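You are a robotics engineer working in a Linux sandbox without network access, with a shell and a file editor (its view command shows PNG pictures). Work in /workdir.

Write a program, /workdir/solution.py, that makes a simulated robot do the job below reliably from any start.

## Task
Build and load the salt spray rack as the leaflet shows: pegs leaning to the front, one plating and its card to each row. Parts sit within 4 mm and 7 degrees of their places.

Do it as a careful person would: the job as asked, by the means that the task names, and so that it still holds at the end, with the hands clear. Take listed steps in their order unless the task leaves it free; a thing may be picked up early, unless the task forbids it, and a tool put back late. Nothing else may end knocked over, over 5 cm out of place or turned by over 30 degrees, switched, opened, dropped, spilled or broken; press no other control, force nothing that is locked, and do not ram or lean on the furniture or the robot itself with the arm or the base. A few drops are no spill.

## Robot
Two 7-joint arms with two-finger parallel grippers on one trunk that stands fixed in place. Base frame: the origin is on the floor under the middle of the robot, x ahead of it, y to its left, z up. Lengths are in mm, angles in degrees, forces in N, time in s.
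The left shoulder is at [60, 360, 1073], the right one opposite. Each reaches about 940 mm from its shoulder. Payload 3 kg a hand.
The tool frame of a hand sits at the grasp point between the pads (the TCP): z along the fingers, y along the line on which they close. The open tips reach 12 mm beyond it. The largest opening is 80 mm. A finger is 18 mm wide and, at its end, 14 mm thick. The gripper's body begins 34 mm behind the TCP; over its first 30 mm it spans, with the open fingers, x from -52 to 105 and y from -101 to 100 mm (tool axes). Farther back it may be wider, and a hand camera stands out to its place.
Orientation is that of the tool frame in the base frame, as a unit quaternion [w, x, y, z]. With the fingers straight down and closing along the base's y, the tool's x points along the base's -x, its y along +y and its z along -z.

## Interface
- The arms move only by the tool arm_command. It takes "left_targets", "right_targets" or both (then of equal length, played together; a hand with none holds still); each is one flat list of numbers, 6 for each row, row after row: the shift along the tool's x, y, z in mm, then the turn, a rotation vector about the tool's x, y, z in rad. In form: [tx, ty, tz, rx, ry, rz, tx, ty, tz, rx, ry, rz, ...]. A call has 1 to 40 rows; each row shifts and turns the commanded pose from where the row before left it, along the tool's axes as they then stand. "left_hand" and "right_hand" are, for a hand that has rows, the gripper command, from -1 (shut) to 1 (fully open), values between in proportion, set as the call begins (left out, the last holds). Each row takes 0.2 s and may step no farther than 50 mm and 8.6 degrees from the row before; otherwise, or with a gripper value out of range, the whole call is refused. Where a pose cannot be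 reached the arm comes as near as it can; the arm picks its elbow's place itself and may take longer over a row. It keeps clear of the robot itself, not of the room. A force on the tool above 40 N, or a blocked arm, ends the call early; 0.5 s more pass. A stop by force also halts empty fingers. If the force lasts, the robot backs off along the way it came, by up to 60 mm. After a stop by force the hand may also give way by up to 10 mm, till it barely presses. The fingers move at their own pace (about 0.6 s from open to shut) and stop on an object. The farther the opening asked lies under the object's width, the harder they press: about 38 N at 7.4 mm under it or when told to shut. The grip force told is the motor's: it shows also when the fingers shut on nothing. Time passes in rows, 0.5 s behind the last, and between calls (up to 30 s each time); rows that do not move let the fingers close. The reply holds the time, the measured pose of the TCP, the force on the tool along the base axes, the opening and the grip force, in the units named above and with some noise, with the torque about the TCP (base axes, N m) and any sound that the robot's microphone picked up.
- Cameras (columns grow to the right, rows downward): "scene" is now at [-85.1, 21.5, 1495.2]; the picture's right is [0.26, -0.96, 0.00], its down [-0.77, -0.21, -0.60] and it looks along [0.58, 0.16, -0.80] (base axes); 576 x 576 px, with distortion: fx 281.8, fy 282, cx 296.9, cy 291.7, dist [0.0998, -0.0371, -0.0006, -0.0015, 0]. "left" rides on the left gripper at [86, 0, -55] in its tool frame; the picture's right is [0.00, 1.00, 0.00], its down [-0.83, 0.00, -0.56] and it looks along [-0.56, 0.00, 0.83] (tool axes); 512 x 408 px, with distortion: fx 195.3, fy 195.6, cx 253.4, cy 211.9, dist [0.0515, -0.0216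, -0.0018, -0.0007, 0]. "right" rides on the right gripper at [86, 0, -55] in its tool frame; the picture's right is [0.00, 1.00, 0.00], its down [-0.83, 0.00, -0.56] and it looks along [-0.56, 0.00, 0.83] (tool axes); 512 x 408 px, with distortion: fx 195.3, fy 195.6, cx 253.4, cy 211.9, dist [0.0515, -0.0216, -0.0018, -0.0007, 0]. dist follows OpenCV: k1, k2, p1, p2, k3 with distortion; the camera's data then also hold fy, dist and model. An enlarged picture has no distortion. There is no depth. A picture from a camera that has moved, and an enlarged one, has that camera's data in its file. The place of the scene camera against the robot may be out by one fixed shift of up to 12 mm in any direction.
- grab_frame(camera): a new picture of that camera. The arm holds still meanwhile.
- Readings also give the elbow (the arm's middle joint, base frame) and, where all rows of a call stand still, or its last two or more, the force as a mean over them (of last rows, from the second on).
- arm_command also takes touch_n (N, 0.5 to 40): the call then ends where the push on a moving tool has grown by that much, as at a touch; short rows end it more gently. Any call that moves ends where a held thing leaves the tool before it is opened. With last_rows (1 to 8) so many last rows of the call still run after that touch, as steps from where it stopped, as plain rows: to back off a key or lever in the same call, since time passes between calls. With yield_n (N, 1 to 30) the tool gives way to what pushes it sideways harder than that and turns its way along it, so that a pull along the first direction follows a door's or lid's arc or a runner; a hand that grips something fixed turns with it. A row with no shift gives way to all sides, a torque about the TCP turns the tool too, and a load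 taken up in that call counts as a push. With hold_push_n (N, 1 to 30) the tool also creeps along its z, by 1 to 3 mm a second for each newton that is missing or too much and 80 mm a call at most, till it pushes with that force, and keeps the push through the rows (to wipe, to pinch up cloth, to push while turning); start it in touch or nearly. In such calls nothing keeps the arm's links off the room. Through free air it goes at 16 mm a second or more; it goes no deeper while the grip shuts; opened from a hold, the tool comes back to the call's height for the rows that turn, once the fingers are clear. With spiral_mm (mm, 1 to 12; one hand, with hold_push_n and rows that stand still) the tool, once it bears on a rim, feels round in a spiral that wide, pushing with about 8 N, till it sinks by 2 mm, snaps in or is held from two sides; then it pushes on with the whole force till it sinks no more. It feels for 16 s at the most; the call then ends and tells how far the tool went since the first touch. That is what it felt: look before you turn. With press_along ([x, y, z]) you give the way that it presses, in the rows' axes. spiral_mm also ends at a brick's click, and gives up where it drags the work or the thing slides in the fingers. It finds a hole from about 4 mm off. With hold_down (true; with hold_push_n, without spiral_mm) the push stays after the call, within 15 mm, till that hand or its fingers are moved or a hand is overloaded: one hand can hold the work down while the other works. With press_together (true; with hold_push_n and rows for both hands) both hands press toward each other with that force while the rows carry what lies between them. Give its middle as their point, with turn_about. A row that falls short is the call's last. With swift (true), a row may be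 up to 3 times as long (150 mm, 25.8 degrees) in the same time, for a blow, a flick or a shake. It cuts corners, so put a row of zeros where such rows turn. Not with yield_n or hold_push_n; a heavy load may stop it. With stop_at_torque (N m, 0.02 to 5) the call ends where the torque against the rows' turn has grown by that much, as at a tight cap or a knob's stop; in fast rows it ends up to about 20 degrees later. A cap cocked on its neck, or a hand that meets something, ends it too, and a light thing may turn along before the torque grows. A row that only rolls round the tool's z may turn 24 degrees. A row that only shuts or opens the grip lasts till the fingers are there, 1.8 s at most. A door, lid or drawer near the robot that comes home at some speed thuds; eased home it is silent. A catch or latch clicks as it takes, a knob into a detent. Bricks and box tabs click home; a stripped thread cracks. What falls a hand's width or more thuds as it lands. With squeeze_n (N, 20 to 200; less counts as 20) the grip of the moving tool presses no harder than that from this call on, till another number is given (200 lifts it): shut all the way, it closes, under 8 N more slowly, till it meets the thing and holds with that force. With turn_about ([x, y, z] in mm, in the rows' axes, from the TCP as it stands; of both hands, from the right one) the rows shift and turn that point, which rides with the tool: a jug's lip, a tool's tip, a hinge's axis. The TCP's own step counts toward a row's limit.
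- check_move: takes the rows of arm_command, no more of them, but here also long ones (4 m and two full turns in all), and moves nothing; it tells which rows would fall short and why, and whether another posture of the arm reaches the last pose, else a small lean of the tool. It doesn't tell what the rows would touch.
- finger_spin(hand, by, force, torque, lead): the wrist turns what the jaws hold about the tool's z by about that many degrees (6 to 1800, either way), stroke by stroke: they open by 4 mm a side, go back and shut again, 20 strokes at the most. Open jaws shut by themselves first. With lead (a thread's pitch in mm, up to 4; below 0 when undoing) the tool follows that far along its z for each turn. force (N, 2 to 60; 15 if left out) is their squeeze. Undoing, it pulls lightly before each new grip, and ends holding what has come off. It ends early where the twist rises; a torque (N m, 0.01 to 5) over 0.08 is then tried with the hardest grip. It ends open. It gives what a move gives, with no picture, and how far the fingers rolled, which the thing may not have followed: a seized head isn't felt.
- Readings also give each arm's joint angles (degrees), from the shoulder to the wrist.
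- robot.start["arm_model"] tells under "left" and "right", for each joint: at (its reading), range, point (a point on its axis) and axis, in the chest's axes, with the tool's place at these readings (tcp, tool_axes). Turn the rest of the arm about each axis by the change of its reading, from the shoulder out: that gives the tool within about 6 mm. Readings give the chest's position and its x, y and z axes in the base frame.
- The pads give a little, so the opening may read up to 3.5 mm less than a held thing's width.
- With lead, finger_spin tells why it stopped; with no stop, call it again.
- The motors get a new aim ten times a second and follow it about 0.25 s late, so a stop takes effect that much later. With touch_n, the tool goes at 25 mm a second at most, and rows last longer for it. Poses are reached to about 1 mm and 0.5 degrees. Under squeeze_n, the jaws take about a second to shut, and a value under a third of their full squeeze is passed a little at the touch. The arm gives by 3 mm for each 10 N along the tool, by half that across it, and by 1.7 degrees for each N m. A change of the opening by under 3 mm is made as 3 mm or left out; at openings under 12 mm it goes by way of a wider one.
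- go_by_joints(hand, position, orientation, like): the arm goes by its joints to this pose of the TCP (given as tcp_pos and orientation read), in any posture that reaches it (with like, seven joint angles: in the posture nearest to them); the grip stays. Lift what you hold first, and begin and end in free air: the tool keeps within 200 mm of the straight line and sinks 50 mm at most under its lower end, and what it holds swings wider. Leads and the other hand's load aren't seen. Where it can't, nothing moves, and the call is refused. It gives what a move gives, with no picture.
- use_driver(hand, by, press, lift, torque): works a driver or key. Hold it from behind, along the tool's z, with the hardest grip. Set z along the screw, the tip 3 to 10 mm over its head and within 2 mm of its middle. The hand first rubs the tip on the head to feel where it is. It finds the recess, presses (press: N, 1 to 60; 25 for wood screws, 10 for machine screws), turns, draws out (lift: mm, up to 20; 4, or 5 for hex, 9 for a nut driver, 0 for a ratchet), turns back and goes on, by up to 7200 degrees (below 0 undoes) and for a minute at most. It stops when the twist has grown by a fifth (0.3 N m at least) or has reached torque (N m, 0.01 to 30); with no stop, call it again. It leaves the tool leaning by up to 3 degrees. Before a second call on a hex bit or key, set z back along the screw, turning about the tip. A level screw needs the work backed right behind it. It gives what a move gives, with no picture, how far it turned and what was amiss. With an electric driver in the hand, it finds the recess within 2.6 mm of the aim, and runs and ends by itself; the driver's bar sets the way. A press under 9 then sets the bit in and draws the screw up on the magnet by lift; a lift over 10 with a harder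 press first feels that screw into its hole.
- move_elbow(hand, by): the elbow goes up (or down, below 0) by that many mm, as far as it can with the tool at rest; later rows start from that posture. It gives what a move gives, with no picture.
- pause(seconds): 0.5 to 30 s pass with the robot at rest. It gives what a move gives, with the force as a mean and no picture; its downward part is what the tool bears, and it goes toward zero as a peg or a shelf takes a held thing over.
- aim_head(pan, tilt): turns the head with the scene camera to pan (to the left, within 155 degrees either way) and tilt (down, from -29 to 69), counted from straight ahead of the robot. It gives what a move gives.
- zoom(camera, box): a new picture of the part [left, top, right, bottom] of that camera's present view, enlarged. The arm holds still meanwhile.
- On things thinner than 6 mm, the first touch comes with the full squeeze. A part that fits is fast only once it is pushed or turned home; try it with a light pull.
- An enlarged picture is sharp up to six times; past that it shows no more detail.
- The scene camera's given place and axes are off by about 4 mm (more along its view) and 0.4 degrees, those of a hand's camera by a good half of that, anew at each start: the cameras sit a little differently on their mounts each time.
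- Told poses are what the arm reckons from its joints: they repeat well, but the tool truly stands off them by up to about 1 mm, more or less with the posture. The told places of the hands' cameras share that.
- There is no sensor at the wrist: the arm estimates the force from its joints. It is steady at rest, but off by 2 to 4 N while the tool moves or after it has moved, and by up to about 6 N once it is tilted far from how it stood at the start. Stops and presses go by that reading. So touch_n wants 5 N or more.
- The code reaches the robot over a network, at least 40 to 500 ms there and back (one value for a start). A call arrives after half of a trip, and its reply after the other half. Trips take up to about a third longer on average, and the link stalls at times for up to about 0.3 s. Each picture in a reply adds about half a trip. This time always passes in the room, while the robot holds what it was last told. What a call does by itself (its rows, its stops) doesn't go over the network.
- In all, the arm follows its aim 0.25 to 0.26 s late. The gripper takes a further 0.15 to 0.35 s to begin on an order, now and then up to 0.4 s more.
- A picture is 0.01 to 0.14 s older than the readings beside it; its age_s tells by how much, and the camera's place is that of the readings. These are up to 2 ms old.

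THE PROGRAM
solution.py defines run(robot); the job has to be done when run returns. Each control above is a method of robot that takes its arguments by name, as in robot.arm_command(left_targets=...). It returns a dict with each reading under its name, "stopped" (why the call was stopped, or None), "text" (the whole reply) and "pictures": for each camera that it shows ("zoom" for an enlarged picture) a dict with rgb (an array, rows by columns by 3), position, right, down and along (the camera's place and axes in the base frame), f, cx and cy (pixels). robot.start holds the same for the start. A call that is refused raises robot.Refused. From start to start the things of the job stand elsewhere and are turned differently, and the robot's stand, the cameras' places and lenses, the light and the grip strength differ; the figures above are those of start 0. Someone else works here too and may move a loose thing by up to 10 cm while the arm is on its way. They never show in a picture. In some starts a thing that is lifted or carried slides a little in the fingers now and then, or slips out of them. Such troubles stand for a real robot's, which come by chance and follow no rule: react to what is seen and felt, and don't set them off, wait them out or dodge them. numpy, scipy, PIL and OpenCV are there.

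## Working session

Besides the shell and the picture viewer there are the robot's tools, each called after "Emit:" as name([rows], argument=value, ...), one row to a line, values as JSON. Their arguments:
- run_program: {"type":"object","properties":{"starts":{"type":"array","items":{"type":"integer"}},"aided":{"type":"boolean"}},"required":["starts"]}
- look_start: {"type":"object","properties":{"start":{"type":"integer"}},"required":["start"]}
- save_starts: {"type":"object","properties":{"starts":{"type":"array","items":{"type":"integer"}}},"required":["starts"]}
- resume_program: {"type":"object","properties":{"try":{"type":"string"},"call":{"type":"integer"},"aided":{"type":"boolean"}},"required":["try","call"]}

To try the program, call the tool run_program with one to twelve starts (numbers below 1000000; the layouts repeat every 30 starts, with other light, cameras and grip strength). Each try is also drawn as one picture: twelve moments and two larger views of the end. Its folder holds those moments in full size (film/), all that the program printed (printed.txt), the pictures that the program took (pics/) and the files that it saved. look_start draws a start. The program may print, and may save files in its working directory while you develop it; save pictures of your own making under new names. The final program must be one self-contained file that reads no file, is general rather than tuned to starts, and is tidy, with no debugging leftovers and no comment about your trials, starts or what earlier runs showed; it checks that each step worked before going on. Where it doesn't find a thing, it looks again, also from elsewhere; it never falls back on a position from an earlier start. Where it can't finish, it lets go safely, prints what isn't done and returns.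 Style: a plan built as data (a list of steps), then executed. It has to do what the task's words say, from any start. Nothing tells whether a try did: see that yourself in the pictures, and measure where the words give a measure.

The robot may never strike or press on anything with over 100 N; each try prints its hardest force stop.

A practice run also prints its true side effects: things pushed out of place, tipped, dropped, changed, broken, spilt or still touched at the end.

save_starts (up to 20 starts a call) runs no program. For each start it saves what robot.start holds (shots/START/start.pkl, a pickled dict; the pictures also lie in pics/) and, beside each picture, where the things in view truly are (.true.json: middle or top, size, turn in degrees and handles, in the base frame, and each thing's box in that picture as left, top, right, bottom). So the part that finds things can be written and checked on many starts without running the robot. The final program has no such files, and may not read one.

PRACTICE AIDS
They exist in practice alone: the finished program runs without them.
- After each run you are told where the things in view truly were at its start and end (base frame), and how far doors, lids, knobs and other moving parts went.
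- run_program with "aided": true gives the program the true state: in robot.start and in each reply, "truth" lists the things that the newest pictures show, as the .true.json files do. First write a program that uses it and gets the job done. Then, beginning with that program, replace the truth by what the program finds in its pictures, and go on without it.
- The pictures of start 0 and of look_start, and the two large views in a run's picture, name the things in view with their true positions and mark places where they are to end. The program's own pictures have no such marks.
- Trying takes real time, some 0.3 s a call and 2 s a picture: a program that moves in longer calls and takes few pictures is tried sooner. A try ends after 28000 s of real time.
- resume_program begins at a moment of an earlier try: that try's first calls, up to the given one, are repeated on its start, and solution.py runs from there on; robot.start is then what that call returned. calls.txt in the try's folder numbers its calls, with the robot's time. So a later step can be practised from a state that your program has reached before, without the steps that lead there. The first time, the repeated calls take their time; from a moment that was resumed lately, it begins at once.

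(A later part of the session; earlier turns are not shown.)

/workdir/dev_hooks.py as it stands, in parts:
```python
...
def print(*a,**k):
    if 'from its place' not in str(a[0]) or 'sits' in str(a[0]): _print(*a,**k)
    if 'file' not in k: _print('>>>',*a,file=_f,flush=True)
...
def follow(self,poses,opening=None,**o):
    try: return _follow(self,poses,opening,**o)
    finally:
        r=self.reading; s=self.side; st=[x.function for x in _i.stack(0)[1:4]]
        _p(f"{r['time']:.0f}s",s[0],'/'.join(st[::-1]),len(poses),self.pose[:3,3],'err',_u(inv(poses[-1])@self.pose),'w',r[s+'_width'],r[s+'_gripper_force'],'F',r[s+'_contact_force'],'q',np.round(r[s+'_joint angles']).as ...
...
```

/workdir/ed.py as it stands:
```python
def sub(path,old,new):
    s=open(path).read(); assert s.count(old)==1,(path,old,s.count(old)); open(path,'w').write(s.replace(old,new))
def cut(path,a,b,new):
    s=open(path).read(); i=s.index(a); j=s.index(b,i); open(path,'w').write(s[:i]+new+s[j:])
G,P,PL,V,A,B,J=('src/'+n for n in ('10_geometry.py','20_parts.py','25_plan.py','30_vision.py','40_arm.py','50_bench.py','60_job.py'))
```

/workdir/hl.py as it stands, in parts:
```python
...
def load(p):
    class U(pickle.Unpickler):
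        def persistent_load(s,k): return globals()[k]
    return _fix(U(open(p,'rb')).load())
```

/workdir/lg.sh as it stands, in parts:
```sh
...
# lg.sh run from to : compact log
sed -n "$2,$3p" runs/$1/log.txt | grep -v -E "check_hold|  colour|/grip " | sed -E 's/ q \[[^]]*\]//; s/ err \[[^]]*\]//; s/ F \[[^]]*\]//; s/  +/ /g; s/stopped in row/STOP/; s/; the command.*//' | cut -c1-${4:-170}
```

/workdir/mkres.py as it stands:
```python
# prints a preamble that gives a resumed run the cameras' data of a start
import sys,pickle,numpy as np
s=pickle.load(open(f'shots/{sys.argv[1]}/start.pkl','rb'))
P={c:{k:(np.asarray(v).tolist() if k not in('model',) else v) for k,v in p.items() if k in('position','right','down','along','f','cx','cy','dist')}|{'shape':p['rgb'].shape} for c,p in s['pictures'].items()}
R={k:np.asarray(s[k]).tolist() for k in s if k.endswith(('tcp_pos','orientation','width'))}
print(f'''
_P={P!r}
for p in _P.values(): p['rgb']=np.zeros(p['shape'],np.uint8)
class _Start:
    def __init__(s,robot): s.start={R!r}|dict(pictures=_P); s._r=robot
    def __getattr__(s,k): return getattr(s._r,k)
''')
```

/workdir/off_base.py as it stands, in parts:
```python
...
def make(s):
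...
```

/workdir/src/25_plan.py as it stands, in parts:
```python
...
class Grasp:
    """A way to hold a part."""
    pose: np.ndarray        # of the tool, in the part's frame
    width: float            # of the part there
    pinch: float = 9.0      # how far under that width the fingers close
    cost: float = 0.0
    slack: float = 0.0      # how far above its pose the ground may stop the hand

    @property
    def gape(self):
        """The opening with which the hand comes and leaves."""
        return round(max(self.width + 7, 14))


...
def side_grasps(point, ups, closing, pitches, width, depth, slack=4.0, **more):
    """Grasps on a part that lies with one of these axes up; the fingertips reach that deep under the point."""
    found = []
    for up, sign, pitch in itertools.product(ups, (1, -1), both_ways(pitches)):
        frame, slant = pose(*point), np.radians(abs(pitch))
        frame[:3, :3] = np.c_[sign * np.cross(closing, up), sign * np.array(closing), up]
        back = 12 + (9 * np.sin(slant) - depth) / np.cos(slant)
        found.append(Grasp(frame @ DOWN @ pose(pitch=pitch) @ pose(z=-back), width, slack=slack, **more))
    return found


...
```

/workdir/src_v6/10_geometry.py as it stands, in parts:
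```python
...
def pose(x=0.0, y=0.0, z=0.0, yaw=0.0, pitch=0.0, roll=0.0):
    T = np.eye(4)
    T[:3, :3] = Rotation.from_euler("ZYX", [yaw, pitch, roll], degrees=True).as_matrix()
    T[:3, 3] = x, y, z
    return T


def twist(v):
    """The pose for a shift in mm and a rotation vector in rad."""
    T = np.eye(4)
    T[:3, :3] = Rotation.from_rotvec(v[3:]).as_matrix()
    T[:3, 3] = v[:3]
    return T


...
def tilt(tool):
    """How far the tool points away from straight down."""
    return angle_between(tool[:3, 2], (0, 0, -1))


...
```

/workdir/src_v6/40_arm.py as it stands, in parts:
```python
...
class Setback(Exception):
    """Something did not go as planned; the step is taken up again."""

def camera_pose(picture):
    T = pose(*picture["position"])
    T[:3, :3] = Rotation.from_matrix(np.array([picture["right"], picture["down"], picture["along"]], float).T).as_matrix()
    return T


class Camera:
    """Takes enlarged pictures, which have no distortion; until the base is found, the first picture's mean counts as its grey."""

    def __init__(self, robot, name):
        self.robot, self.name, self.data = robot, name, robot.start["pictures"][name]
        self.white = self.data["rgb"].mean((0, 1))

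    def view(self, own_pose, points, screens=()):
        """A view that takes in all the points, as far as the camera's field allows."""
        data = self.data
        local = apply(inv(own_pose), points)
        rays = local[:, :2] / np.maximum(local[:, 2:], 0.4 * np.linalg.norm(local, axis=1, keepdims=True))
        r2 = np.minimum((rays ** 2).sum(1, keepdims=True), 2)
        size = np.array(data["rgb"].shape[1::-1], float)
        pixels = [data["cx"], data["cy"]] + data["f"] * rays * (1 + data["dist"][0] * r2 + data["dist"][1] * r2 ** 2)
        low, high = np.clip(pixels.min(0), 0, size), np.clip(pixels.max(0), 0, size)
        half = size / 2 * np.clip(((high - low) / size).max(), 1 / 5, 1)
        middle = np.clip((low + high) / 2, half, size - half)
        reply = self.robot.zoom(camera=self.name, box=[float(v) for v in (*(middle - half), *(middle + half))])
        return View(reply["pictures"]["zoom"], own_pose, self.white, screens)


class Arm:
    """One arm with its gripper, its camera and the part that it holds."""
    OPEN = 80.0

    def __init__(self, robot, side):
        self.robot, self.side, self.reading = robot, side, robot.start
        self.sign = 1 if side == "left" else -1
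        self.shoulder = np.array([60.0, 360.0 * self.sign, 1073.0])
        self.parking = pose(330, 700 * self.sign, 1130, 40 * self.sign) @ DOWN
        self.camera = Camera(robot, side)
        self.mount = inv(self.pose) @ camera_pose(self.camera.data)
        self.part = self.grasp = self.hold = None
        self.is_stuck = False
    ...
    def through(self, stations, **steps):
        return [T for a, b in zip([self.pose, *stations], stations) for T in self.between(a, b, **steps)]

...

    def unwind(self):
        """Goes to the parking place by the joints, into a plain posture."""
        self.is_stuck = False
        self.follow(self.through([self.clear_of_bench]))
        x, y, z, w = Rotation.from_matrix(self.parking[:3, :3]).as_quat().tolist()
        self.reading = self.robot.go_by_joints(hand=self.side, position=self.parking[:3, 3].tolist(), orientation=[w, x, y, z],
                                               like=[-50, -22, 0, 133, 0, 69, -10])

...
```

```bash
cd /workdir && for s in 57 58 13; do n=$(grep -n "no way there" runs/031_start$s/log.txt | head -1 | cut -d: -f1); echo == $s $n; sed -n "$((n-14)),$((n+4))p" runs/031_start$s/log.txt | grep -v -E "check_hold|  colour|/grip " | sed -E 's/ F \[[^]]*\]//; s/  +/ /g; s/stopped in row/STOP/; s/; the command.*//' | cut -c1-250; done
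```

```text
== 57 1326
 fit#445 aim bar [-1.1 -0.2 0.7 0.1 -0. -0.3] sup 0.77 f 253
1801s l see_through/insert/feel 10 [590.8 171.6 878.7] err [ 9.8 0.2 -4.9 -0.3 0.3 0.2] w 23.2 13.3 q [86, 38, -62, 129, -141, 16, 10] STOP 9 (left hand): the force on the tool changed by as much as was asked
1802s l see_through/insert/feel 3 [589.9 172.5 890. ] err [ 0.2 -0.8 -0.1 0.3 -0.2 0.2] w 23.2 13.8 q [88, 38, -65, 129, -139, 14, 8] 
 fit#451 aim bar [ 0.1 0.1 0.7 0. 0. -0.1] sup 0.75 f 255
1806s l see_through/insert/feel 10 [590.6 170.3 872.4] err [ 4.2 1.7 -2.1 -0.1 0.5 -0.2] w 23.2 13.7 q [86, 39, -61, 128, -140, 17, 10] 
1807s l see_through/insert/feel 4 [590. 173.1 885.5] err [-3.5 -1.2 2.2 0.2 -0.8 0.1] w 23.1 13.4 q [87, 38, -64, 128, -141, 14, 9] 
>>> red card: the part does not go home
1810s l see_through/recover/feel 3 [589.5 174. 925.1] err [-0.5 -1. -0.1 0.1 -0. -0.1] w 23.1 13.5 q [93, 35, -72, 129, -139, 10, 4] 
1812s l park/new/unwind 6 [ 469.1 174. 1110.9] err [ 0.3 -0.1 -1.2 -0.2 -0. 0. ] w 23.1 13.6 q [137, 52, -122, 138, -139, -21, 2] 
>>> red card: it found no way there; nothing moved
1813s l park/new/unwind 1 [ 469. 174.1 1110.8] err [-0.1 -0.1 -0. -0. 0. 0. ] w 23.1 13.6 q [137, 52, -122, 138, -139, -21, 2] 
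>>> red card: it found no way there; nothing moved
== 58 407
496s l take/seize/feel 15 [326.6 -36.1 766.8] err [-0.5 0.4 -0.4 -0.1 0.1 0.1] w 27.4 0.0 q [115, 42, -48, 146, -9, -4, 86] 
 fit#159 sight nut [ 0.1 0.6 0.1 0. -0.1 0.5] sup 0.85 f 980
499s l lift/go/go 2 [326. -36.4 802. ] err [ 0.2 -0.1 -0.3 -0. 0. -0. ] w 18.8 26.7 q [120, 36, -54, 148, -10, 0, 84] 
 costs [ 9.7 10.4 10.5 10.7 10.9]
 costs [10.4 10.5 10.7 10.9 11. ]
508s l park/new/unwind 8 [ 324.4 -35.7 1110.7] err [ 1. 0.7 -1.4 -0.1 -0.3 -0.2] w 18.8 26.7 q [164, 65, -113, 138, 45, 58, 25] 
>>> black nut 4: it found no way there; nothing moved
== 13 1039
 fit#401 aim bar [-0.2 -0.4 0.6 0.1 -0. 0. ] sup 0.87 f 184
1212s r see_through/insert/feel 10 [466.7 193.1 848.8] err [-0.6 -0.2 -0.3 -0.1 -0.2 0.1] w 23.2 13.4 q [119, 74, -65, 109, -8, 18, 101] 
1215s r release/go/go 3 [466.6 192.5 897.7] err [ 0.1 -0.4 0.1 0. 0. -0. ] w 30.0 0.0 q [121, 68, -68, 112, -9, 19, 97] 
 fit#402 measure bar [ 0.2 0.2 0.2 0.1 -0. -0.2] sup 0.82 f 256
 fit#403 measure card [ 0.4 -0.6 -0. 0.1 0.2 0.1] sup 0.93 f 256
>>> blue card: 0.7 mm and 0.2 degrees from its place
1218s r park/new/unwind 6 [ 465.4 191.5 1110.2] err [ 0.3 -1.1 -1.1 0.1 -0.2 0.1] w 30.0 0.1 q [130, 50, -83, 111, -13, 31, 82] 
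>>> clearing the hands: it found no way there; nothing moved
>>> The rack is built and loaded.
```

```bash
cd /workdir && awk '$2>1806 && $2<1816' runs/031_start57/calls.txt; awk '$2>505 && $2<512' runs/031_start58/calls.txt;  awk '$2>1214' runs/031_start13/calls.txt; sed -n 407,416p runs/031_start58/log.txt | cut -c1-220; grep -c unwind runs/02[59]*/log.txt runs/03*/log.txt | tr '\n' ' '; python3 -c "
import pickle
s=pickle.load(open('shots/0/start.pkl','rb'))
for k in ('left','right'):
    m=s['arm_model'][k]; print(k,m if not isinstance(m,dict) else {a:(b if a!='joints' else [j['range'] for j in b]) for a,b in m.items()})
" | cut -c1-1500
```

```text
1122 1807.4 s arm_command
1123 1809.7 s arm_command
1124 1811.7 s arm_command
1125 1812.8 s arm_command
1126 1813.3 s zoom
297 507.9 s arm_command
298 508.4 s zoom
817 1215.2 s arm_command
818 1215.3 s zoom
819 1217.6 s arm_command
>>> black nut 4: it found no way there; nothing moved
  fit#165 check_hold nut [-0.1  0.  -0.1  0.  -0.   0. ] sup 0.90 f 980
  fit#166 check_hold nut [-0.   0.  -0.1  0.  -0.2  0. ] sup 0.90 f 980
  fit#167 check_hold nut [-0.   0.  -0.1  0.5 -0.4  0.2] sup 0.90 f 980
  fit#168 check_hold nut [-0.5 -0.   0.2  0.  -0.2  0. ] sup 0.89 f 980
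  fit#169 check_hold nut [-0.5  0.   0.2  0.5 -0.3  0.2] sup 0.90 f 980
   costs [10.6 11.9 11.9 11.9 12.2]
   costs [11.9 11.9 12.3 12.4 12.5]
515s l park/new/unwind 1 [ 324.7  -35.6 1110.3] err [-0.1  0.1  0.5  0.   0.  -0. ] w 18.8 26.7 F [-1.2, -0.2, -1.4] q [164, 65, -113, 138, 45, 58, 26] 
524s l unwind [ 330.   700.4 1130.2] elbow [-182.0, 210.1, 1234.0] [26.9, 333.0, 1397.0] q [-47, -22, -4, 133, -2, 69, -11] 
runs/025_start1/log.txt:4 runs/025_start13/log.txt:0 runs/025_start20/log.txt:0 runs/025_start25/log.txt:10 runs/025_start27/log.txt:2 runs/025_start5/log.txt:8 runs/029_start40/log.txt:0 runs/029_start43/log.txt:0 runs/029_start44/log.txt:0 runs/029_start45/log.txt:0 runs/029_start46/log.txt:0 runs/029_start47/log.txt:0 runs/029_start49/log.txt:0 runs/029_start50/log.txt:0 runs/029_start51/log.txt:0 runs/029_start52/log.txt:0 runs/029_start53/log.txt:0 runs/029_start54/log.txt:2 runs/030_start13/log.txt:0 runs/030_start20/log.txt:0 runs/030_start56/log.txt:2 runs/030_start57/log.txt:0 runs/030_start58/log.txt:2 runs/030_start59/log.txt:6 runs/031_start13/log.txt:3 runs/031_start20/log.txt:0 runs/031_start57/log.txt:15 runs/031_start58/log.txt:15 left {'at': [9.83, 7.58, 4.82, 117.02, -0.84, 55.37, 15.07], 'range': [[-164.0, 164.0], [-99.0, 99.0], [-164.0, 164.0], [6.0, 174.0], [-164.0, 164.0], [-33.0, 179.0], [-209.0, 119.0]], 'point': [[60.0, 360.0, 0.0], [60.0, 360.0, 0.0], [101.1, 352.9, 313.2], [180.2, 332.1, 302.4], [531.0, 238.9, 152.4], [531.0, 238.9, 152.4], [616.1, 216.1, 45.5]], 'axis': [[0.0, 0.0, -1.0], [0.1708, 0.9853, 0.0], [-0.13, 0.0225, -0.9913], [0.2523, 0.9676, -0.0111], [-0.7952, 0.2138, 0.5675], [0.2604, 0.9655, 0.001], [-0.0012, -0.0007, 1.0]], 'slides': [False, False, False, False, False, False, False], 'tcp': [616.2, 216.2, -54.5],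 'tool_axes': [[-1.0, 0.0003, -0.0012], [0.0003, 1.0, 0.0007], [0.0012, 0.0007, -1.0]]}
right {'at': [-2.78, -3.09, 0.35, 127.25, 0.02, 55.84, -2.46], 'range': [[-164.0, 164.0], [-99.0, 99.0], [-164.0, 164.0], [6.0, 174.0], [-164.0, 164.0], [-33.0, 179.0], [-209.0, 119.0]], 'point': [[60.0, -360.0, 0.0], [60.0, -360.0, 0.0], [43.0, -359.2, 315.5], [125.3, -362.7, 320.0], [489.0, -378.2, 172.6], [489.0, -378.2, 172.6], [577.0, -381.9, 65.6]], 'axis': [[0.0, 0.0, 1.0], [0.0486, 0.9988, 0.0], [-0.0538, 0.0026, 0.9985], [0.0424, 0.9991, -0.0003], [0.8267, -0.0353, -0.5615], [0.0426, 0.9991, -0.0001], [0.0, -0.0001, -1.0]], 'slides': [False, False, False, False, False, False, False], 'tcp': [577.0, -381.9, -34.4], 'tool_axes': [[-1.0, -0.0003, 0.0], [-0.0003, 1.0, -0.0001], [0.0, -0.0001, -1.0]]}
```

```bash
cd /workdir && cat > solution.py <<'E'
import numpy as np
def run(robot):
    print(robot.start['left_joint angles'])
    def q(yaw):
        a=np.radians(yaw)/2; return [0,-float(np.sin(a)),float(np.cos(a)),0]
    like=[-50,-22,0,133,0,69,-10]
    for name,k in (('front like',dict(position=[470,360,1150],orientation=q(0),like=[0,-20,0,130,0,60,0])),
                   ('park high like',dict(position=[330,700,1230],orientation=q(40),like=like)),
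                   ('park nolike',dict(position=[330,700,1130],orientation=q(40))),
                   ('park like',dict(position=[330,700,1130],orientation=q(40),like=like))):
        try:
            r=robot.go_by_joints(hand='left',**k); print(name,'ok',r['time'],r['left_joint angles'],r['left_tcp_pos'],r['left_width'])
        except robot.Refused as e: print(name,e)
E
```

```text
(no output)
```

Emit:
resume_program(try="031_start57", call=1125)

```text
start 57: the program ran to its end; ended at 1814 s after 4 calls; force stops 0; side effects: sr card1 is still touched; picture: runs/032_start57/film.png
truly, at the start (base frame, mm): grey rack base middle [594.0, 248.0, 761.0], turned -82.0 degrees; stepped rack end middle [439.0, 328.0, 790.0], turned 4.0 degrees; stepped rack end middle [434.0, 154.0, 790.0], turned 4.0 degrees; peg bar middle [567.0, 455.0, 768.0], turned 3.0 degrees; silver test nut middle [541.0, -11.0, 768.0], turned -89.0 degrees; silver test nut middle [491.0, -12.0, 768.0], turned -89.0 degrees; silver test nut middle [492.0, -108.0, 768.0], turned -89.0 degrees; silver test nut middle [591.0, -10.0, 768.0], turned -89.0 degrees; blue lot card middle [766.0, -148.0, 775.0], turned -91.0 degrees; peg bar middle [575.0, 518.0, 768.0], turned 0.0 degrees; gold test nut middle [592.0, -106.0, 768.0], turned -89.0 degrees; gold test nut middle [542.0, -107.0, 768.0], turned -89.0 degrees; gold test nut middle [641.0, -58.0, 768.0], turned -89.0 degrees; gold test nut middle [591.0, -58.0, 768.0], turned -89.0 degrees; red lot card middle [768.0, -48.0, 775.0], turned -91.0 degrees; peg bar middle [632.0, 594.0, 768.0], turned -13.0 degrees
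truly, at the end (base frame, mm): grey rack base middle [594.0, 248.0, 761.0], turned -82.0 degrees; stepped rack end middle [609.0, 144.0, 800.0], turned -82.0 degrees; stepped rack end middle [579.0, 352.0, 800.0], turned -82.0 degrees; peg bar middle [643.0, 256.0, 846.0], turned -82.0 degrees; silver test nut middle [529.0, 317.0, 818.0], turned -141.0 degrees; silver test nut middle [534.0, 279.0, 818.0], turned -141.0 degrees; silver test nut middle [540.0, 241.0, 818.0], turned -82.0 degrees; silver test nut middle [546.0, 204.0, 819.0], turned 157.0 degrees; blue lot card middle [785.0, -146.0, 775.0], turned -70.0 degrees; peg bar middle [544.0, 242.0, 806.0], turned -82.0 degrees; gold test nut middle [594.0, 211.0, 839.0], turned -82.0 degrees; gold test nut middle [589.0, 249.0, 839.0], turned -82.0 degrees; gold test nut middle [578.0, 324.0, 839.0], turned -82.0 degrees; gold test nut middle [583.0, 287.0, 838.0], turned -82.0 degrees; red lot card middle [483.0, 176.0, 1098.0], turned 99.0 degrees; peg bar middle [593.0, 249.0, 826.0], turned -82.0 degrees
[136.9, 51.9, -121.6, 137.7, -138.9, -20.7, 1.9]
front like it found no way there; nothing moved
park high like it found no way there; nothing moved
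park nolike it found no way there; nothing moved
park like it found no way there; nothing moved
```

```bash
cd /workdir && python3 mkres.py 27 > /tmp/pre.py; cat src/*.py /tmp/pre.py > solution.py; cat >> solution.py <<'E'
def run(robot):
    a=Arm(_Start(robot),'left'); a.reading=robot.start
    def show(n): r=a.reading; print(n,r['time'],np.round(r['left_joint angles']).astype(int).tolist(),r['left_tcp_pos'],r['left_elbow'],r['stopped'])
    def q(yaw):
        a=np.radians(yaw)/2; return [0,-float(np.sin(a)),float(np.cos(a)),0]
    like=[-50,-22,0,133,0,69,-10]
    def tr():
        try: a.reading=robot.go_by_joints(hand='left',position=[330,700,1130],orientation=q(40),like=like); show('joints'); return True
        except robot.Refused as e: print(e)
    show('start')
    for _ in range(2):
        a.reading=robot.move_elbow(hand='left',by=250); show('elbow')
        if tr(): return
    a.follow(a.through([a.parking])); show('rows')
    if tr(): return
    a.reading=robot.move_elbow(hand='left',by=250); show('elbow')
    tr()
E
```

```text
(no output)
```

Emit:
resume_program(try="031_start57", call=1125)

```text
start 57: the program ran to its end; ended at 1820 s after 8 calls; force stops 0; side effects: sr card1 is still touched; picture: runs/033_start57/film.png
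truly, at the start (base frame, mm): grey rack base middle [594.0, 248.0, 761.0], turned -82.0 degrees; stepped rack end middle [439.0, 328.0, 790.0], turned 4.0 degrees; stepped rack end middle [434.0, 154.0, 790.0], turned 4.0 degrees; peg bar middle [567.0, 455.0, 768.0], turned 3.0 degrees; silver test nut middle [541.0, -11.0, 768.0], turned -89.0 degrees; silver test nut middle [491.0, -12.0, 768.0], turned -89.0 degrees; silver test nut middle [492.0, -108.0, 768.0], turned -89.0 degrees; silver test nut middle [591.0, -10.0, 768.0], turned -89.0 degrees; blue lot card middle [766.0, -148.0, 775.0], turned -91.0 degrees; peg bar middle [575.0, 518.0, 768.0], turned 0.0 degrees; gold test nut middle [592.0, -106.0, 768.0], turned -89.0 degrees; gold test nut middle [542.0, -107.0, 768.0], turned -89.0 degrees; gold test nut middle [641.0, -58.0, 768.0], turned -89.0 degrees; gold test nut middle [591.0, -58.0, 768.0], turned -89.0 degrees; red lot card middle [768.0, -48.0, 775.0], turned -91.0 degrees; peg bar middle [632.0, 594.0, 768.0], turned -13.0 degrees
truly, at the end (base frame, mm): grey rack base middle [594.0, 248.0, 761.0], turned -82.0 degrees; stepped rack end middle [609.0, 144.0, 800.0], turned -82.0 degrees; stepped rack end middle [579.0, 352.0, 800.0], turned -82.0 degrees; peg bar middle [643.0, 256.0, 846.0], turned -82.0 degrees; silver test nut middle [529.0, 317.0, 818.0], turned -141.0 degrees; silver test nut middle [534.0, 279.0, 818.0], turned -141.0 degrees; silver test nut middle [540.0, 241.0, 818.0], turned -82.0 degrees; silver test nut middle [546.0, 204.0, 819.0], turned 157.0 degrees; blue lot card middle [785.0, -146.0, 775.0], turned -70.0 degrees; peg bar middle [544.0, 242.0, 806.0], turned -82.0 degrees; gold test nut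 middle [594.0, 211.0, 839.0], turned -82.0 degrees; gold test nut middle [589.0, 249.0, 839.0], turned -82.0 degrees; gold test nut middle [578.0, 324.0, 839.0], turned -82.0 degrees; gold test nut middle [583.0, 287.0, 838.0], turned -82.0 degrees; red lot card middle [432.0, 359.0, 1101.0], turned 170.0 degrees; peg bar middle [593.0, 249.0, 826.0], turned -82.0 degrees
start 1812.6 [137, 52, -122, 138, -139, -21, 2] [468.9, 174.0, 1110.9] [-53.9, 157.1, 1302.0] None
elbow 1813.7 [138, 50, -120, 136, -147, -20, 11] [469.0, 174.2, 1110.8] [-52.1, 162.9, 1307.9] None
it found no way there; nothing moved
elbow 1815.2 [139, 48, -118, 135, -158, -19, 22] [469.2, 173.8, 1110.9] [-49.0, 170.1, 1315.0] None
it found no way there; nothing moved
rows 1818.6 [154, 33, -161, 141, -163, -33, 66] [420.9, 361.2, 1116.2] [-22.9, 290.1, 1380.9] None
it found no way there; nothing moved
elbow 1819.9 [154, 33, -161, 141, -163, -33, 66] [420.9, 361.1, 1116.1] [-22.9, 290.1, 1380.9] None
it found no way there; nothing moved
```

```bash
cd /workdir && cat > /tmp/e4.py <<'E'
exec(open('ed.py').read())
cut(A,'''    def unwind(self):''','''    @property
    def clear_of_bench''','''    def tool_at(self, angles):
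        model, T = self.robot.start["arm_model"][self.side], pose(*self.robot.start["chest position"])
        for point, axis, turn in zip(np.array(model["point"]), np.array(model["axis"]), np.radians(angles - model["at"])):
            T = T @ pose(*point) @ twist(np.r_[0, 0, 0, turn * axis]) @ pose(*-point)
        return T @ frame(model["tcp"], *model["tool_axes"])

    def swing(self, tool, angles):
        x, y, z, w = Rotation.from_matrix(tool[:3, :3]).as_quat().tolist()
        self.reading = self.robot.go_by_joints(hand=self.side, position=tool[:3, 3].tolist(), orientation=[w, x, y, z], like=angles.tolist())

    def unwind(self):
        """Goes to the parking place by the joints, into a plain posture; in stages if there is no direct way."""
        self.is_stuck = False
        self.follow(self.through([self.clear_of_bench]))
        for angles in np.linspace(self.reading[self.side + "_joint angles"], self.PLAIN, 6)[1:-1]:
            with contextlib.suppress(self.robot.Refused):
                return self.swing(self.parking, self.PLAIN)
            with contextlib.suppress(self.robot.Refused):
                tool = self.tool_at(angles)
                self.swing(pose(z=max(0, 1050 - tool[2, 3])) @ tool, angles)
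        self.swing(self.parking, self.PLAIN)

''')
sub(A,'''    OPEN = 80.0
''','''    OPEN = 80.0
    PLAIN = np.array([-50.0, -22.0, 0.0, 133.0, 0.0, 69.0, -10.0])
''')
cut(A,'''def camera_pose(picture):''','''class Camera:''','''def camera_pose(picture):
    return frame(*(picture[key] for key in ("position", "right", "down", "along")))


''')
sub(G,'''def twist(v):''','''def frame(origin, *axes):
    T = pose(*origin)
    T[:3, :3] = Rotation.from_matrix(np.array(axes, float).T).as_matrix()
    return T


def twist(v):''')
for p in (G,A): 
    s=open(p).read().replace('def frame(origin','def pose_of(origin').replace('T @ frame(','T @ pose_of(').replace('return frame(*','return pose_of(*'); open(p,'w').write(s)
sub(PL,'''        frame, slant = pose(*point), np.radians(abs(pitch))
        frame[:3, :3] = np.c_[sign * np.cross(closing, up), sign * np.array(closing), up]
''','''        frame, slant = pose_of(point, sign * np.cross(closing, up), sign * closing, up), np.radians(abs(pitch))
''')
E
python3 /tmp/e4.py; cat > /tmp/t.py <<'E'
exec(open('off_base.py').read())
np.set_printoptions(precision=0,suppress=True)
j,b=make(0)
for side,q in ((0,[137, 52, -122, 138, -139, -21, 2]),(0,[164, 65, -113, 138, 45, 58, 25]),(1,[130, 50, -83, 111, -13, 31, 82]),(0,[154, 33, -161, 141, -163, -33, 66])):
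    a=b.arms[side]; print()
    for v in np.linspace(q,a.PLAIN,11): T=a.tool_at(v); print(T[:3,3],round(tilt(T)),end=' ')
E
python3 /tmp/t.py
```

```text
[ 467.  177. 1110.] 59 [ 536.  230. 1046.] 57 [582. 303. 995.] 55 [605. 385. 960.] 54 [604. 471. 943.] 50 [582. 551. 943.] 45 [542. 619. 959.] 38 [490. 670. 989.] 29 [ 434.  698. 1031.] 19 [ 381.  705. 1080.] 9 [ 339.  692. 1129.] 0 
[ 322.  -39. 1111.] 30 [ 417.   55. 1016.] 21 [460. 156. 939.] 19 [466. 241. 886.] 22 [461. 303. 859.] 25 [460. 353. 859.] 28 [465. 406. 885.] 28 [466. 473. 930.] 25 [450. 552. 991.] 19 [ 407.  630. 1059.] 11 [ 339.  692. 1129.] 0 
[ 465.  189. 1110.] 62 [ 573.   59. 1044.] 51 [628. -75. 995.] 40 [ 645. -197.  965.] 30 [ 638. -303.  955.] 22 [ 617. -396.  962.] 14 [ 583. -478.  985.] 9 [ 538. -552. 1018.] 5 [ 480. -614. 1057.] 3 [ 413. -662. 1095.] 2 [ 339. -693. 1129.] 0 
[ 419.  359. 1115.] 38 [ 480.  372. 1078.] 42 [ 531.  411. 1042.] 46 [ 564.  471. 1013.] 48 [573. 543. 996.] 48 [557. 615. 992.] 45 [ 518.  677. 1001.] 39 [ 466.  717. 1023.] 31 [ 412.  732. 1055.] 21 [ 367.  722. 1093.] 10 [ 339.  692. 1129.] 0 
```

```bash
cd /workdir && cat > /tmp/e5.py <<'E'
exec(open('ed.py').read())
cut(A,'''    def tool_at(self, angles):''','''    @property
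    def clear_of_bench''','''    def tool_turn(self, angles):
        """The tool's orientation at those joint angles."""
        model = self.robot.start["arm_model"][self.side]
        turns = Rotation.from_rotvec(np.radians(angles - model["at"])[:, None] * model["axis"]).as_matrix()
        return functools.reduce(np.matmul, [*turns, np.transpose(model["tool_axes"])])

    def swing(self, position, turn, angles):
        x, y, z, w = Rotation.from_matrix(turn).as_quat().tolist()
        self.reading = self.robot.go_by_joints(hand=self.side, position=position.tolist(), orientation=[w, x, y, z], like=angles.tolist())

    def unwind(self):
        """Goes to the parking place by the joints, into a plain posture; in stages as long as there is no direct way."""
        self.is_stuck = False
        self.follow(self.through([self.clear_of_bench]))
        home = self.parking[:3, 3], self.parking[:3, :3], self.PLAIN
        stages = np.linspace(np.r_[self.pose[:3, 3], self.reading[self.side + "_joint angles"]], np.r_[home[0], self.PLAIN], 7)
        for stage in stages[1:-1]:
            with contextlib.suppress(self.robot.Refused):
                return self.swing(*home)
            with contextlib.suppress(self.robot.Refused):
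                self.swing(stage[:3], self.tool_turn(stage[3:]), stage[3:])
        self.swing(*home)

''')
E
python3 /tmp/e5.py; cat src/*.py /tmp/pre.py > solution.py; python3 - >> solution.py <<'E'
import pickle
print('_AM=',repr(pickle.load(open('shots/27/start.pkl','rb'))['arm_model']))
E
cat >> solution.py <<'E'
def run(robot):
    S=_Start(robot); S.start['arm_model']=_AM
    a=Arm(S,'left'); a.reading=robot.start
    def show(n): r=a.reading; print(n,r['time'],np.round(r['left_joint angles']).astype(int).tolist(),r['left_tcp_pos'],r['left_elbow'],r['stopped'])
    sw=a.swing
    def swing(*k):
        try: sw(*k); show('ok')
        except robot.Refused as e: print(k[0].round(),e); raise
    a.swing=swing
    a.unwind()
E
```

```text
(no output)
```

Emit:
resume_program(try="031_start57", call=1125)

```text
start 57: the program crashed; ended at 1817 s after 12 calls; force stops 0; side effects: sr card1 is still touched; picture: runs/034_start57/film.png
truly, at the start (base frame, mm): grey rack base middle [594.0, 248.0, 761.0], turned -82.0 degrees; stepped rack end middle [439.0, 328.0, 790.0], turned 4.0 degrees; stepped rack end middle [434.0, 154.0, 790.0], turned 4.0 degrees; peg bar middle [567.0, 455.0, 768.0], turned 3.0 degrees; silver test nut middle [541.0, -11.0, 768.0], turned -89.0 degrees; silver test nut middle [491.0, -12.0, 768.0], turned -89.0 degrees; silver test nut middle [492.0, -108.0, 768.0], turned -89.0 degrees; silver test nut middle [591.0, -10.0, 768.0], turned -89.0 degrees; blue lot card middle [766.0, -148.0, 775.0], turned -91.0 degrees; peg bar middle [575.0, 518.0, 768.0], turned 0.0 degrees; gold test nut middle [592.0, -106.0, 768.0], turned -89.0 degrees; gold test nut middle [542.0, -107.0, 768.0], turned -89.0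 degrees; gold test nut middle [641.0, -58.0, 768.0], turned -89.0 degrees; gold test nut middle [591.0, -58.0, 768.0], turned -89.0 degrees; red lot card middle [768.0, -48.0, 775.0], turned -91.0 degrees; peg bar middle [632.0, 594.0, 768.0], turned -13.0 degrees
truly, at the end (base frame, mm): grey rack base middle [594.0, 248.0, 761.0], turned -82.0 degrees; stepped rack end middle [609.0, 144.0, 800.0], turned -82.0 degrees; stepped rack end middle [579.0, 352.0, 800.0], turned -82.0 degrees; peg bar middle [643.0, 256.0, 846.0], turned -82.0 degrees; silver test nut middle [529.0, 317.0, 818.0], turned -141.0 degrees; silver test nut middle [534.0, 279.0, 818.0], turned -141.0 degrees; silver test nut middle [540.0, 241.0, 818.0], turned -82.0 degrees; silver test nut middle [546.0, 204.0, 819.0], turned 157.0 degrees; blue lot card middle [785.0, -146.0, 775.0], turned -70.0 degrees; peg bar middle [544.0, 242.0, 806.0], turned -82.0 degrees; gold test nut middle [594.0, 211.0, 839.0], turned -82.0 degrees; gold test nut middle [589.0, 249.0, 839.0], turned -82.0 degrees; gold test nut middle [578.0, 324.0, 839.0], turned -82.0 degrees; gold test nut middle [583.0, 287.0, 838.0], turned -82.0 degrees; red lot card middle [459.0, 265.0, 1100.0], turned 125.0 degrees; peg bar middle [593.0, 249.0, 826.0], turned -82.0 degrees
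[ 330.  700. 1130.] it found no way there; nothing moved
ok 1815.0 [127, 63, -127, 144, -132, -32, 16] [446.2, 261.6, 1114.1] [-45.1, 114.1, 1259.9] None
[ 330.  700. 1130.] it found no way there; nothing moved
[ 423.  349. 1117.] it found no way there; nothing moved
[ 330.  700. 1130.] it found no way there; nothing moved
[ 400.  437. 1120.] it found no way there; nothing moved
[ 330.  700. 1130.] it found no way there; nothing moved
[ 376.  525. 1124.] it found no way there; nothing moved
[ 330.  700. 1130.] it found no way there; nothing moved
[ 353.  612. 1127.] it found no way there; nothing moved
[ 330.  700. 1130.] it found no way there; nothing moved
Traceback (most recent call last):
  File "solution.py", line 1798, in run
    a.unwind()
    ~~~~~~~~^^
  File "solution.py", line 893, in unwind
    self.swing(*home)
    ~~~~~~~~~~^^^^^^^
  File "solution.py", line 1795, in swing
    try: sw(*k); show('ok')
         ~~^^^^
  File "solution.py", line 880, in swing
    self.reading = self.robot.go_by_joints(hand=self.side, position=position.tolist(), orientation=[w, x, y, z], like=angles.tolist())
                   ~~~~~~~~~~~~~~~~~~~~~~~^^^^^^^^^^^^^^^^^^^^^^^^^^^^^^^^^^^^^^^^^^^^^^^^^^^^^^^^^^^^^^^^^^^^^^^^^^^^^^^^^^^^^^^^^^^^
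Refused: it found no way there; nothing moved
```

```bash
cd /workdir && cat > /tmp/e6.py <<'E'
exec(open('ed.py').read())
cut(A,'''    def tool_turn(self, angles):''','''    @property
    def clear_of_bench''','''    def tool_at(self, angles):
        model, T = self.robot.start["arm_model"][self.side], pose(*self.robot.start["chest position"])
        for point, axis, turn in zip(np.array(model["point"]), np.array(model["axis"]), np.radians(angles - model["at"])):
            T = T @ pose(*point) @ twist(np.r_[0, 0, 0, turn * axis]) @ pose(*-point)
        return T @ pose_of(model["tcp"], *model["tool_axes"])

    def swing(self, tool, angles):
        """Goes by the joints to a pose, in a posture like that one; tells whether there was a way."""
        x, y, z, w = Rotation.from_matrix(tool[:3, :3]).as_quat().tolist()
        with contextlib.suppress(self.robot.Refused):
            self.reading = self.robot.go_by_joints(hand=self.side, position=tool[:3, 3].tolist(), orientation=[w, x, y, z], like=angles.tolist())
            return True
        return False

    def unwind(self):
        """Goes to the parking place in a plain posture; as long as there is no direct way, in stages with the arm held high."""
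        self.is_stuck = False
        self.follow(self.through([self.clear_of_bench]))
        present = np.array(self.reading[self.side + "_joint angles"])
        raised = [np.array([q[0], -10 * np.cos(np.radians(q[2])), q[2], 125, *q[4:]]) for q in np.linspace(present, self.PLAIN, 7)]
        for angles in [(present + raised[0]) / 2, *raised]:
            if self.swing(self.parking, self.PLAIN):
                return
            self.swing(self.tool_at(angles), angles)
        raise Setback(f"the {self.side} arm has no way to its parking place")

''')
E
python3 /tmp/e6.py; cat > /tmp/t.py <<'E'
exec(open('off_base.py').read())
np.set_printoptions(precision=0,suppress=True)
j,b=make(0)
for side,q in ((0,[137, 52, -122, 138, -139, -21, 2]),(0,[164, 65, -113, 138, 45, 58, 25]),(1,[130, 50, -83, 111, -13, 31, 82]),(0,[154, 33, -161, 141, -163, -33, 66])):
    a=b.arms[side]; print(); present=np.array(q)
    raised = [np.array([q[0], -10 * np.cos(np.radians(q[2])), q[2], 125, *q[4:]]) for q in np.linspace(present, a.PLAIN, 7)]
    for v in [present,(present + raised[0]) / 2, *raised]: T=a.tool_at(v); print(T[:3,3],round(tilt(T)),end=' ')
E
python3 /tmp/t.py;  cat src/*.py /tmp/pre.py > solution.py; python3 - >> solution.py <<'E'
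import pickle
s=pickle.load(open('shots/27/start.pkl','rb'))
print('_AM=',repr(s['arm_model']),';_CP=',list(s['chest position']))
E
cat >> solution.py <<'E'
def run(robot):
    S=_Start(robot); S.start['arm_model']=_AM; S.start['chest position']=_CP
    a=Arm(S,'left'); a.reading=robot.start
    def show(n): r=a.reading; print(n,r['time'],np.round(r['left_joint angles']).astype(int).tolist(),r['left_tcp_pos'],r['left_elbow'],r['stopped'])
    sw=a.swing
    def swing(*k):
        r=sw(*k); show(r); return r
    a.swing=swing
    a.unwind()
E
```

```text
[ 467.  177. 1110.] 59 [ 496.  150. 1087.] 47 [ 527.  130. 1064.] 42 [ 629.  219. 1085.] 53 [ 684.  379. 1113.] 56 [ 655.  555. 1131.] 50 [ 560.  684. 1133.] 37 [ 450.  737. 1119.] 19 [ 370.  730. 1098.] 4 
[ 322.  -39. 1111.] 30 [ 323.  -83. 1081.] 14 [ 332. -119. 1065.] 34 [ 453.   -6. 1045.] 31 [ 534.  137. 1045.] 29 [ 568.  297. 1059.] 25 [ 551.  461. 1079.] 19 [ 482.  610. 1094.] 10 [ 370.  730. 1098.] 4 
[ 465.  189. 1110.] 62 [ 487.  125. 1114.] 42 [ 481.   81. 1085.] 25 [ 573.  -66. 1079.] 20 [ 617. -226. 1083.] 15 [ 611. -385. 1091.] 11 [ 562. -529. 1099.] 7 [ 478. -646. 1102.] 2 [ 370. -730. 1098.] 4 
[ 419.  359. 1115.] 38 [ 465.  359. 1105.] 35 [ 512.  362. 1085.] 32 [ 597.  394. 1089.] 48 [ 648.  502. 1100.] 56 [ 622.  644. 1114.] 54 [ 530.  747. 1122.] 41 [ 428.  770. 1117.] 22 [ 370.  730. 1098.] 4 
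```

```bash
cd /workdir && cat > /tmp/e7.py <<'E'
exec(open('ed.py').read())
cut(A,'''    def unwind(self):''','''    @property
    def clear_of_bench''','''    def tucked(self, angles):
        """Those joint angles, with shoulder and elbow bent so that the tool is high and well away from the wall."""
        def exposure(q):
            x, _, z = self.tool_at(q)[:3, 3]
            return abs(z - 1120) + 2 * max(0, x - 500) + abs(q[1] - angles[1]) + abs(q[3] - angles[3])
        return min((np.r_[angles[0], a, angles[2], b, angles[4:]] for a in range(-60, 61, 10) for b in range(100, 161, 10)), key=exposure)

    def unwind(self):
        """Goes to the parking place in a plain posture; in stages as long as there is no direct way."""
        self.is_stuck = False
        self.follow(self.through([self.clear_of_bench]))
        for angles in map(self.tucked, np.linspace(self.reading[self.side + "_joint angles"], self.PLAIN, 9)[1:]):
            if self.swing(self.parking, self.PLAIN):
                return
            self.swing(self.tool_at(angles), angles)
        raise Setback(f"the {self.side} arm has no way to its parking place")

''')
E
python3 /tmp/e7.py; cat > /tmp/t.py <<'E'
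exec(open('off_base.py').read())
np.set_printoptions(precision=0,suppress=True)
j,b=make(0)
for side,q in ((0,[137, 52, -122, 138, -139, -21, 2]),(0,[164, 65, -113, 138, 45, 58, 25]),(1,[130, 50, -83, 111, -13, 31, 82]),(0,[154, 33, -161, 141, -163, -33, 66])):
    a=b.arms[side]; print(); present=np.array(q)
    for v in map(a.tucked,np.linspace(present, a.PLAIN, 9)[1:]): T=a.tool_at(v); print(T[:3,3],round(tilt(T)),v[[1,3]],end=' | ')
E
python3 /tmp/t.py; tail -n 12 solution.py > /tmp/tail.py; cat src/*.py /tmp/pre.py > solution.py; grep "^_AM" /tmp/tail.py >> solution.py; sed -n '/^def run/,$p' /tmp/tail.py >> solution.py; python3 -m py_compile solution.py; tail -n 10 solution.py | cut -c1-100
```

```text
[487. 341. 998.] 62 [ 60. 150.] | [ 494.  179. 1049.] 62 [-60. 150.] | [ 482.  260. 1071.] 55 [-60. 160.] | [ 489.  398. 1110.] 48 [-60. 160.] | [ 481.  562. 1111.] 33 [-40. 150.] | [ 484.  703. 1093.] 26 [-10. 130.] | [ 330.  634. 1122.] 13 [-40. 150.] | [ 313.  662. 1129.] 1 [-30. 140.] | 
[ 414. -147. 1133.] 34 [ 60. 110.] | [ 467.   68. 1121.] 79 [-50. 130.] | [ 516.  177. 1119.] 53 [-30. 130.] | [ 475.  276. 1135.] 53 [-40. 140.] | [ 477.  384. 1105.] 35 [-30. 140.] | [ 447.  491. 1120.] 24 [-30. 140.] | [ 432.  623. 1138.] 10 [-20. 130.] | [ 313.  662. 1129.] 1 [-30. 140.] | 
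[ 459.  -41. 1099.] 45 [-50. 140.] | [ 510. -150. 1109.] 34 [-40. 140.] | [ 466. -239. 1117.] 37 [-50. 150.] | [ 410. -306. 1118.] 37 [-60. 160.] | [ 496. -462. 1125.] 16 [-30. 140.] | [ 494. -577. 1145.] 10 [-20. 130.] | [ 427. -650. 1144.] 6 [-20. 130.] | [ 313. -662. 1129.] 1 [-30. 140.] | 
[ 489.  374. 1137.] 55 [ 40. 140.] | [ 482.  477. 1087.] 70 [ 60. 150.] | [ 462.  606. 1002.] 74 [ 60. 150.] | [ 491.  397. 1029.] 48 [-60. 160.] | [ 500.  665. 1100.] 36 [-30. 140.] | [ 499.  785. 1111.] 35 [  0. 120.] | [ 351.  697. 1141.] 15 [-30. 140.] | [ 313.  662. 1129.] 1 [-30. 140.] | _AM= {'left': {'at': [12.05, -3.54, 5.64, 128.75, 0.41, 54.79, 17.36], 'range': [[-164.0, 164.0], [-
def run(robot):
    S=_Start(robot); S.start['arm_model']=_AM; S.start['chest position']=_CP
    a=Arm(S,'left'); a.reading=robot.start
    def show(n): r=a.reading; print(n,r['time'],np.round(r['left_joint angles']).astype(int).tolist(
    sw=a.swing
    def swing(*k):
        r=sw(*k); show(r); return r
    a.swing=swing
    a.unwind()
```

Emit:
resume_program(try="031_start57", call=1125)

```text
start 57: the program crashed; ended at 1819 s after 17 calls; force stops 0; side effects: sr card1 is still touched; picture: runs/035_start57/film.png
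truly, at the start (base frame, mm): grey rack base middle [594.0, 248.0, 761.0], turned -82.0 degrees; stepped rack end middle [439.0, 328.0, 790.0], turned 4.0 degrees; stepped rack end middle [434.0, 154.0, 790.0], turned 4.0 degrees; peg bar middle [567.0, 455.0, 768.0], turned 3.0 degrees; silver test nut middle [541.0, -11.0, 768.0], turned -89.0 degrees; silver test nut middle [491.0, -12.0, 768.0], turned -89.0 degrees; silver test nut middle [492.0, -108.0, 768.0], turned -89.0 degrees; silver test nut middle [591.0, -10.0, 768.0], turned -89.0 degrees; blue lot card middle [766.0, -148.0, 775.0], turned -91.0 degrees; peg bar middle [575.0, 518.0, 768.0], turned 0.0 degrees; gold test nut middle [592.0, -106.0, 768.0], turned -89.0 degrees; gold test nut middle [542.0, -107.0, 768.0], turned -89.0 degrees; gold test nut middle [641.0, -58.0, 768.0], turned -89.0 degrees; gold test nut middle [591.0, -58.0, 768.0], turned -89.0 degrees; red lot card middle [768.0, -48.0, 775.0], turned -91.0 degrees; peg bar middle [632.0, 594.0, 768.0], turned -13.0 degrees
truly, at the end (base frame, mm): grey rack base middle [594.0, 248.0, 761.0], turned -82.0 degrees; stepped rack end middle [609.0, 144.0, 800.0], turned -82.0 degrees; stepped rack end middle [579.0, 352.0, 800.0], turned -82.0 degrees; peg bar middle [643.0, 256.0, 846.0], turned -82.0 degrees; silver test nut middle [529.0, 317.0, 818.0], turned -141.0 degrees; silver test nut middle [534.0, 279.0, 818.0], turned -141.0 degrees; silver test nut middle [540.0, 241.0, 818.0], turned -82.0 degrees; silver test nut middle [546.0, 204.0, 819.0], turned 157.0 degrees; blue lot card middle [785.0, -146.0, 775.0], turned -70.0 degrees; peg bar middle [544.0, 242.0, 806.0], turned -82.0 degrees; gold test nut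 middle [594.0, 211.0, 839.0], turned -82.0 degrees; gold test nut middle [589.0, 249.0, 839.0], turned -82.0 degrees; gold test nut middle [578.0, 324.0, 839.0], turned -82.0 degrees; gold test nut middle [583.0, 287.0, 838.0], turned -82.0 degrees; red lot card middle [499.0, 350.0, 984.0], turned 126.0 degrees; peg bar middle [593.0, 249.0, 826.0], turned -82.0 degrees
False 1813.5 [137, 52, -122, 138, -139, -21, 2] [469.0, 174.0, 1110.9] [-53.9, 157.1, 1302.0] None
True 1815.3 [113, 60, -105, 149, -128, -9, 8] [486.8, 340.7, 995.7] [28.9, 89.1, 1251.9] None
False 1815.3 [113, 60, -105, 149, -128, -9, 8] [486.8, 340.7, 995.7] [28.9, 89.1, 1251.9] None
False 1815.3 [113, 60, -105, 149, -128, -9, 8] [486.8, 340.7, 995.7] [28.9, 89.1, 1251.9] None
False 1815.3 [113, 60, -105, 149, -128, -9, 8] [486.8, 340.7, 995.7] [28.9, 89.1, 1251.9] None
False 1815.3 [113, 60, -105, 149, -128, -9, 8] [486.8, 340.7, 995.7] [28.9, 89.1, 1251.9] None
False 1815.3 [113, 60, -105, 149, -128, -9, 8] [486.8, 340.7, 995.7] [28.9, 89.1, 1251.9] None
False 1815.3 [113, 60, -105, 149, -128, -9, 8] [486.8, 340.7, 995.7] [28.9, 89.1, 1251.9] None
False 1815.3 [113, 60, -105, 149, -128, -9, 8] [486.8, 340.7, 995.7] [28.9, 89.1, 1251.9] None
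False 1815.3 [113, 60, -105, 149, -128, -9, 8] [486.8, 340.7, 995.7] [28.9, 89.1, 1251.9] None
False 1815.3 [113, 60, -105, 149, -128, -9, 8] [486.8, 340.7, 995.7] [28.9, 89.1, 1251.9] None
False 1815.3 [113, 60, -105, 149, -128, -9, 8] [486.8, 340.7, 995.7] [28.9, 89.1, 1251.9] None
False 1815.3 [113, 60, -105, 149, -128, -9, 8] [486.8, 340.7, 995.7] [28.9, 89.1, 1251.9] None
False 1815.3 [113, 60, -105, 149, -128, -9, 8] [486.8, 340.7, 995.7] [28.9, 89.1, 1251.9] None
False 1815.3 [113, 60, -105, 149, -128, -9, 8] [486.8, 340.7, 995.7] [28.9, 89.1, 1251.9] None
False 1815.3 [113, 60, -105, 149, -128, -9, 8] [486.8, 340.7, 995.7] [28.9, 89.1, 1251.9] None
Traceback (most recent call last):
  File "solution.py", line 1805, in run
    a.unwind()
    ~~~~~~~~^^
  File "solution.py", line 901, in unwind
    raise Setback(f"the {self.side} arm has no way to its parking place")
<run_path>.Setback: the left arm has no way to its parking place
```

```bash
cd /workdir && grep -h "park/new/unwind\|travel/new/unwind\|/unwind " runs/*/log.txt | grep -o " [lr] [a-z_/]*unwind [0-9]* \[.*q \[[^]]*\]" | sed -E 's/^ ([lr]).* q (\[[^]]*\])/\1 \2/' | sort -u > /tmp/wound.txt; wc -l /tmp/wound.txt; cat > /tmp/t.py <<'E'
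exec(open('off_base.py').read())
np.set_printoptions(precision=0,suppress=True)
j,b=make(0)
Q=[(int(l[0]=='r'),np.array(eval(l[2:]))) for l in open('/tmp/wound.txt')]
for A_,B_ in itertools.product((10,25,35,45,55),(125,135,145,155)):
    xs=[];zs=[]
    for side,present in Q:
        a=b.arms[side]
        raised=[np.array([q[0], -A_*np.cos(np.radians(q[2])), q[2], B_, *q[4:]]) for q in np.linspace(present, a.PLAIN, 13)]
        P=np.array([a.tool_at(v)[:3,3] for v in [*np.linspace(present,raised[0],4),*raised]])
        xs.append(P[:,0].max()); zs.append(P[:,2].min())
    print(A_,B_,np.sort(xs)[-4:],np.sort(zs)[:4])
E
python3 /tmp/t.py
```

```text
43 /tmp/wound.txt
10 125 [652. 673. 678. 684.] [ 959. 1010. 1016. 1016.]
10 135 [599. 628. 633. 635.] [952. 952. 952. 954.]
10 145 [538. 560. 575. 576.] [901. 901. 901. 901.]
10 155 [500. 501. 504. 505.] [851. 853. 855. 859.]
25 125 [642. 642. 652. 683.] [ 959. 1010. 1016. 1016.]
25 135 [590. 602. 616. 629.] [952. 952. 953. 954.]
25 145 [540. 565. 570. 577.] [901. 901. 901. 902.]
25 155 [500. 505. 520. 520.] [851. 853. 856. 860.]
35 125 [640. 640. 652. 683.] [ 959. 1010. 1016. 1016.]
35 135 [588. 590. 596. 629.] [952. 952. 953. 954.]
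35 145 [525. 547. 564. 567.] [901. 901. 901. 902.]
35 155 [500. 505. 515. 522.] [851. 853. 857. 860.]
45 125 [638. 640. 652. 682.] [ 959. 1010. 1016. 1016.]
45 135 [581. 586. 590. 629.] [952. 953. 953. 954.]
45 145 [523. 527. 548. 570.] [901. 901. 901. 902.]
45 155 [497. 500. 505. 513.] [851. 853. 857. 860.]
55 125 [638. 640. 652. 682.] [ 959. 1010. 1016. 1016.]
55 135 [581. 586. 590. 629.] [952. 953. 953. 954.]
55 145 [524. 526. 528. 572.] [901. 901. 901. 902.]
55 155 [500. 500. 504. 505.] [851. 853. 858. 860.]
```

```bash
cd /workdir && cat > /tmp/e8.py <<'E'
exec(open('ed.py').read())
cut(A,'''    def tucked(self, angles):''','''    @property
    def clear_of_bench''','''    def unwind(self):
        """Goes to the parking place in a plain posture; as long as there is no direct way, in stages with the arm drawn in."""
        self.is_stuck = False
        self.follow(self.through([self.clear_of_bench]))
        present = np.array(self.reading[self.side + "_joint angles"])
        stages = np.linspace(present, self.PLAIN, 7)
        stages[:, 1], stages[:, 3] = -35 * np.cos(np.radians(stages[:, 2])), 132
        for angles in [(present + stages[0]) / 2, *stages]:
            if self.swing(self.parking, self.PLAIN):
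                return
            self.swing(self.tool_at(angles), angles)
        raise Setback(f"the {self.side} arm has no way to its parking place")

''')
E
python3 /tmp/e8.py; cat src/*.py /tmp/pre.py > solution.py; grep "^_AM" /tmp/tail.py >> solution.py; sed -n '/^def run/,$p' /tmp/tail.py >> solution.py; python3 -m py_compile solution.py
```

```text
(no output)
```

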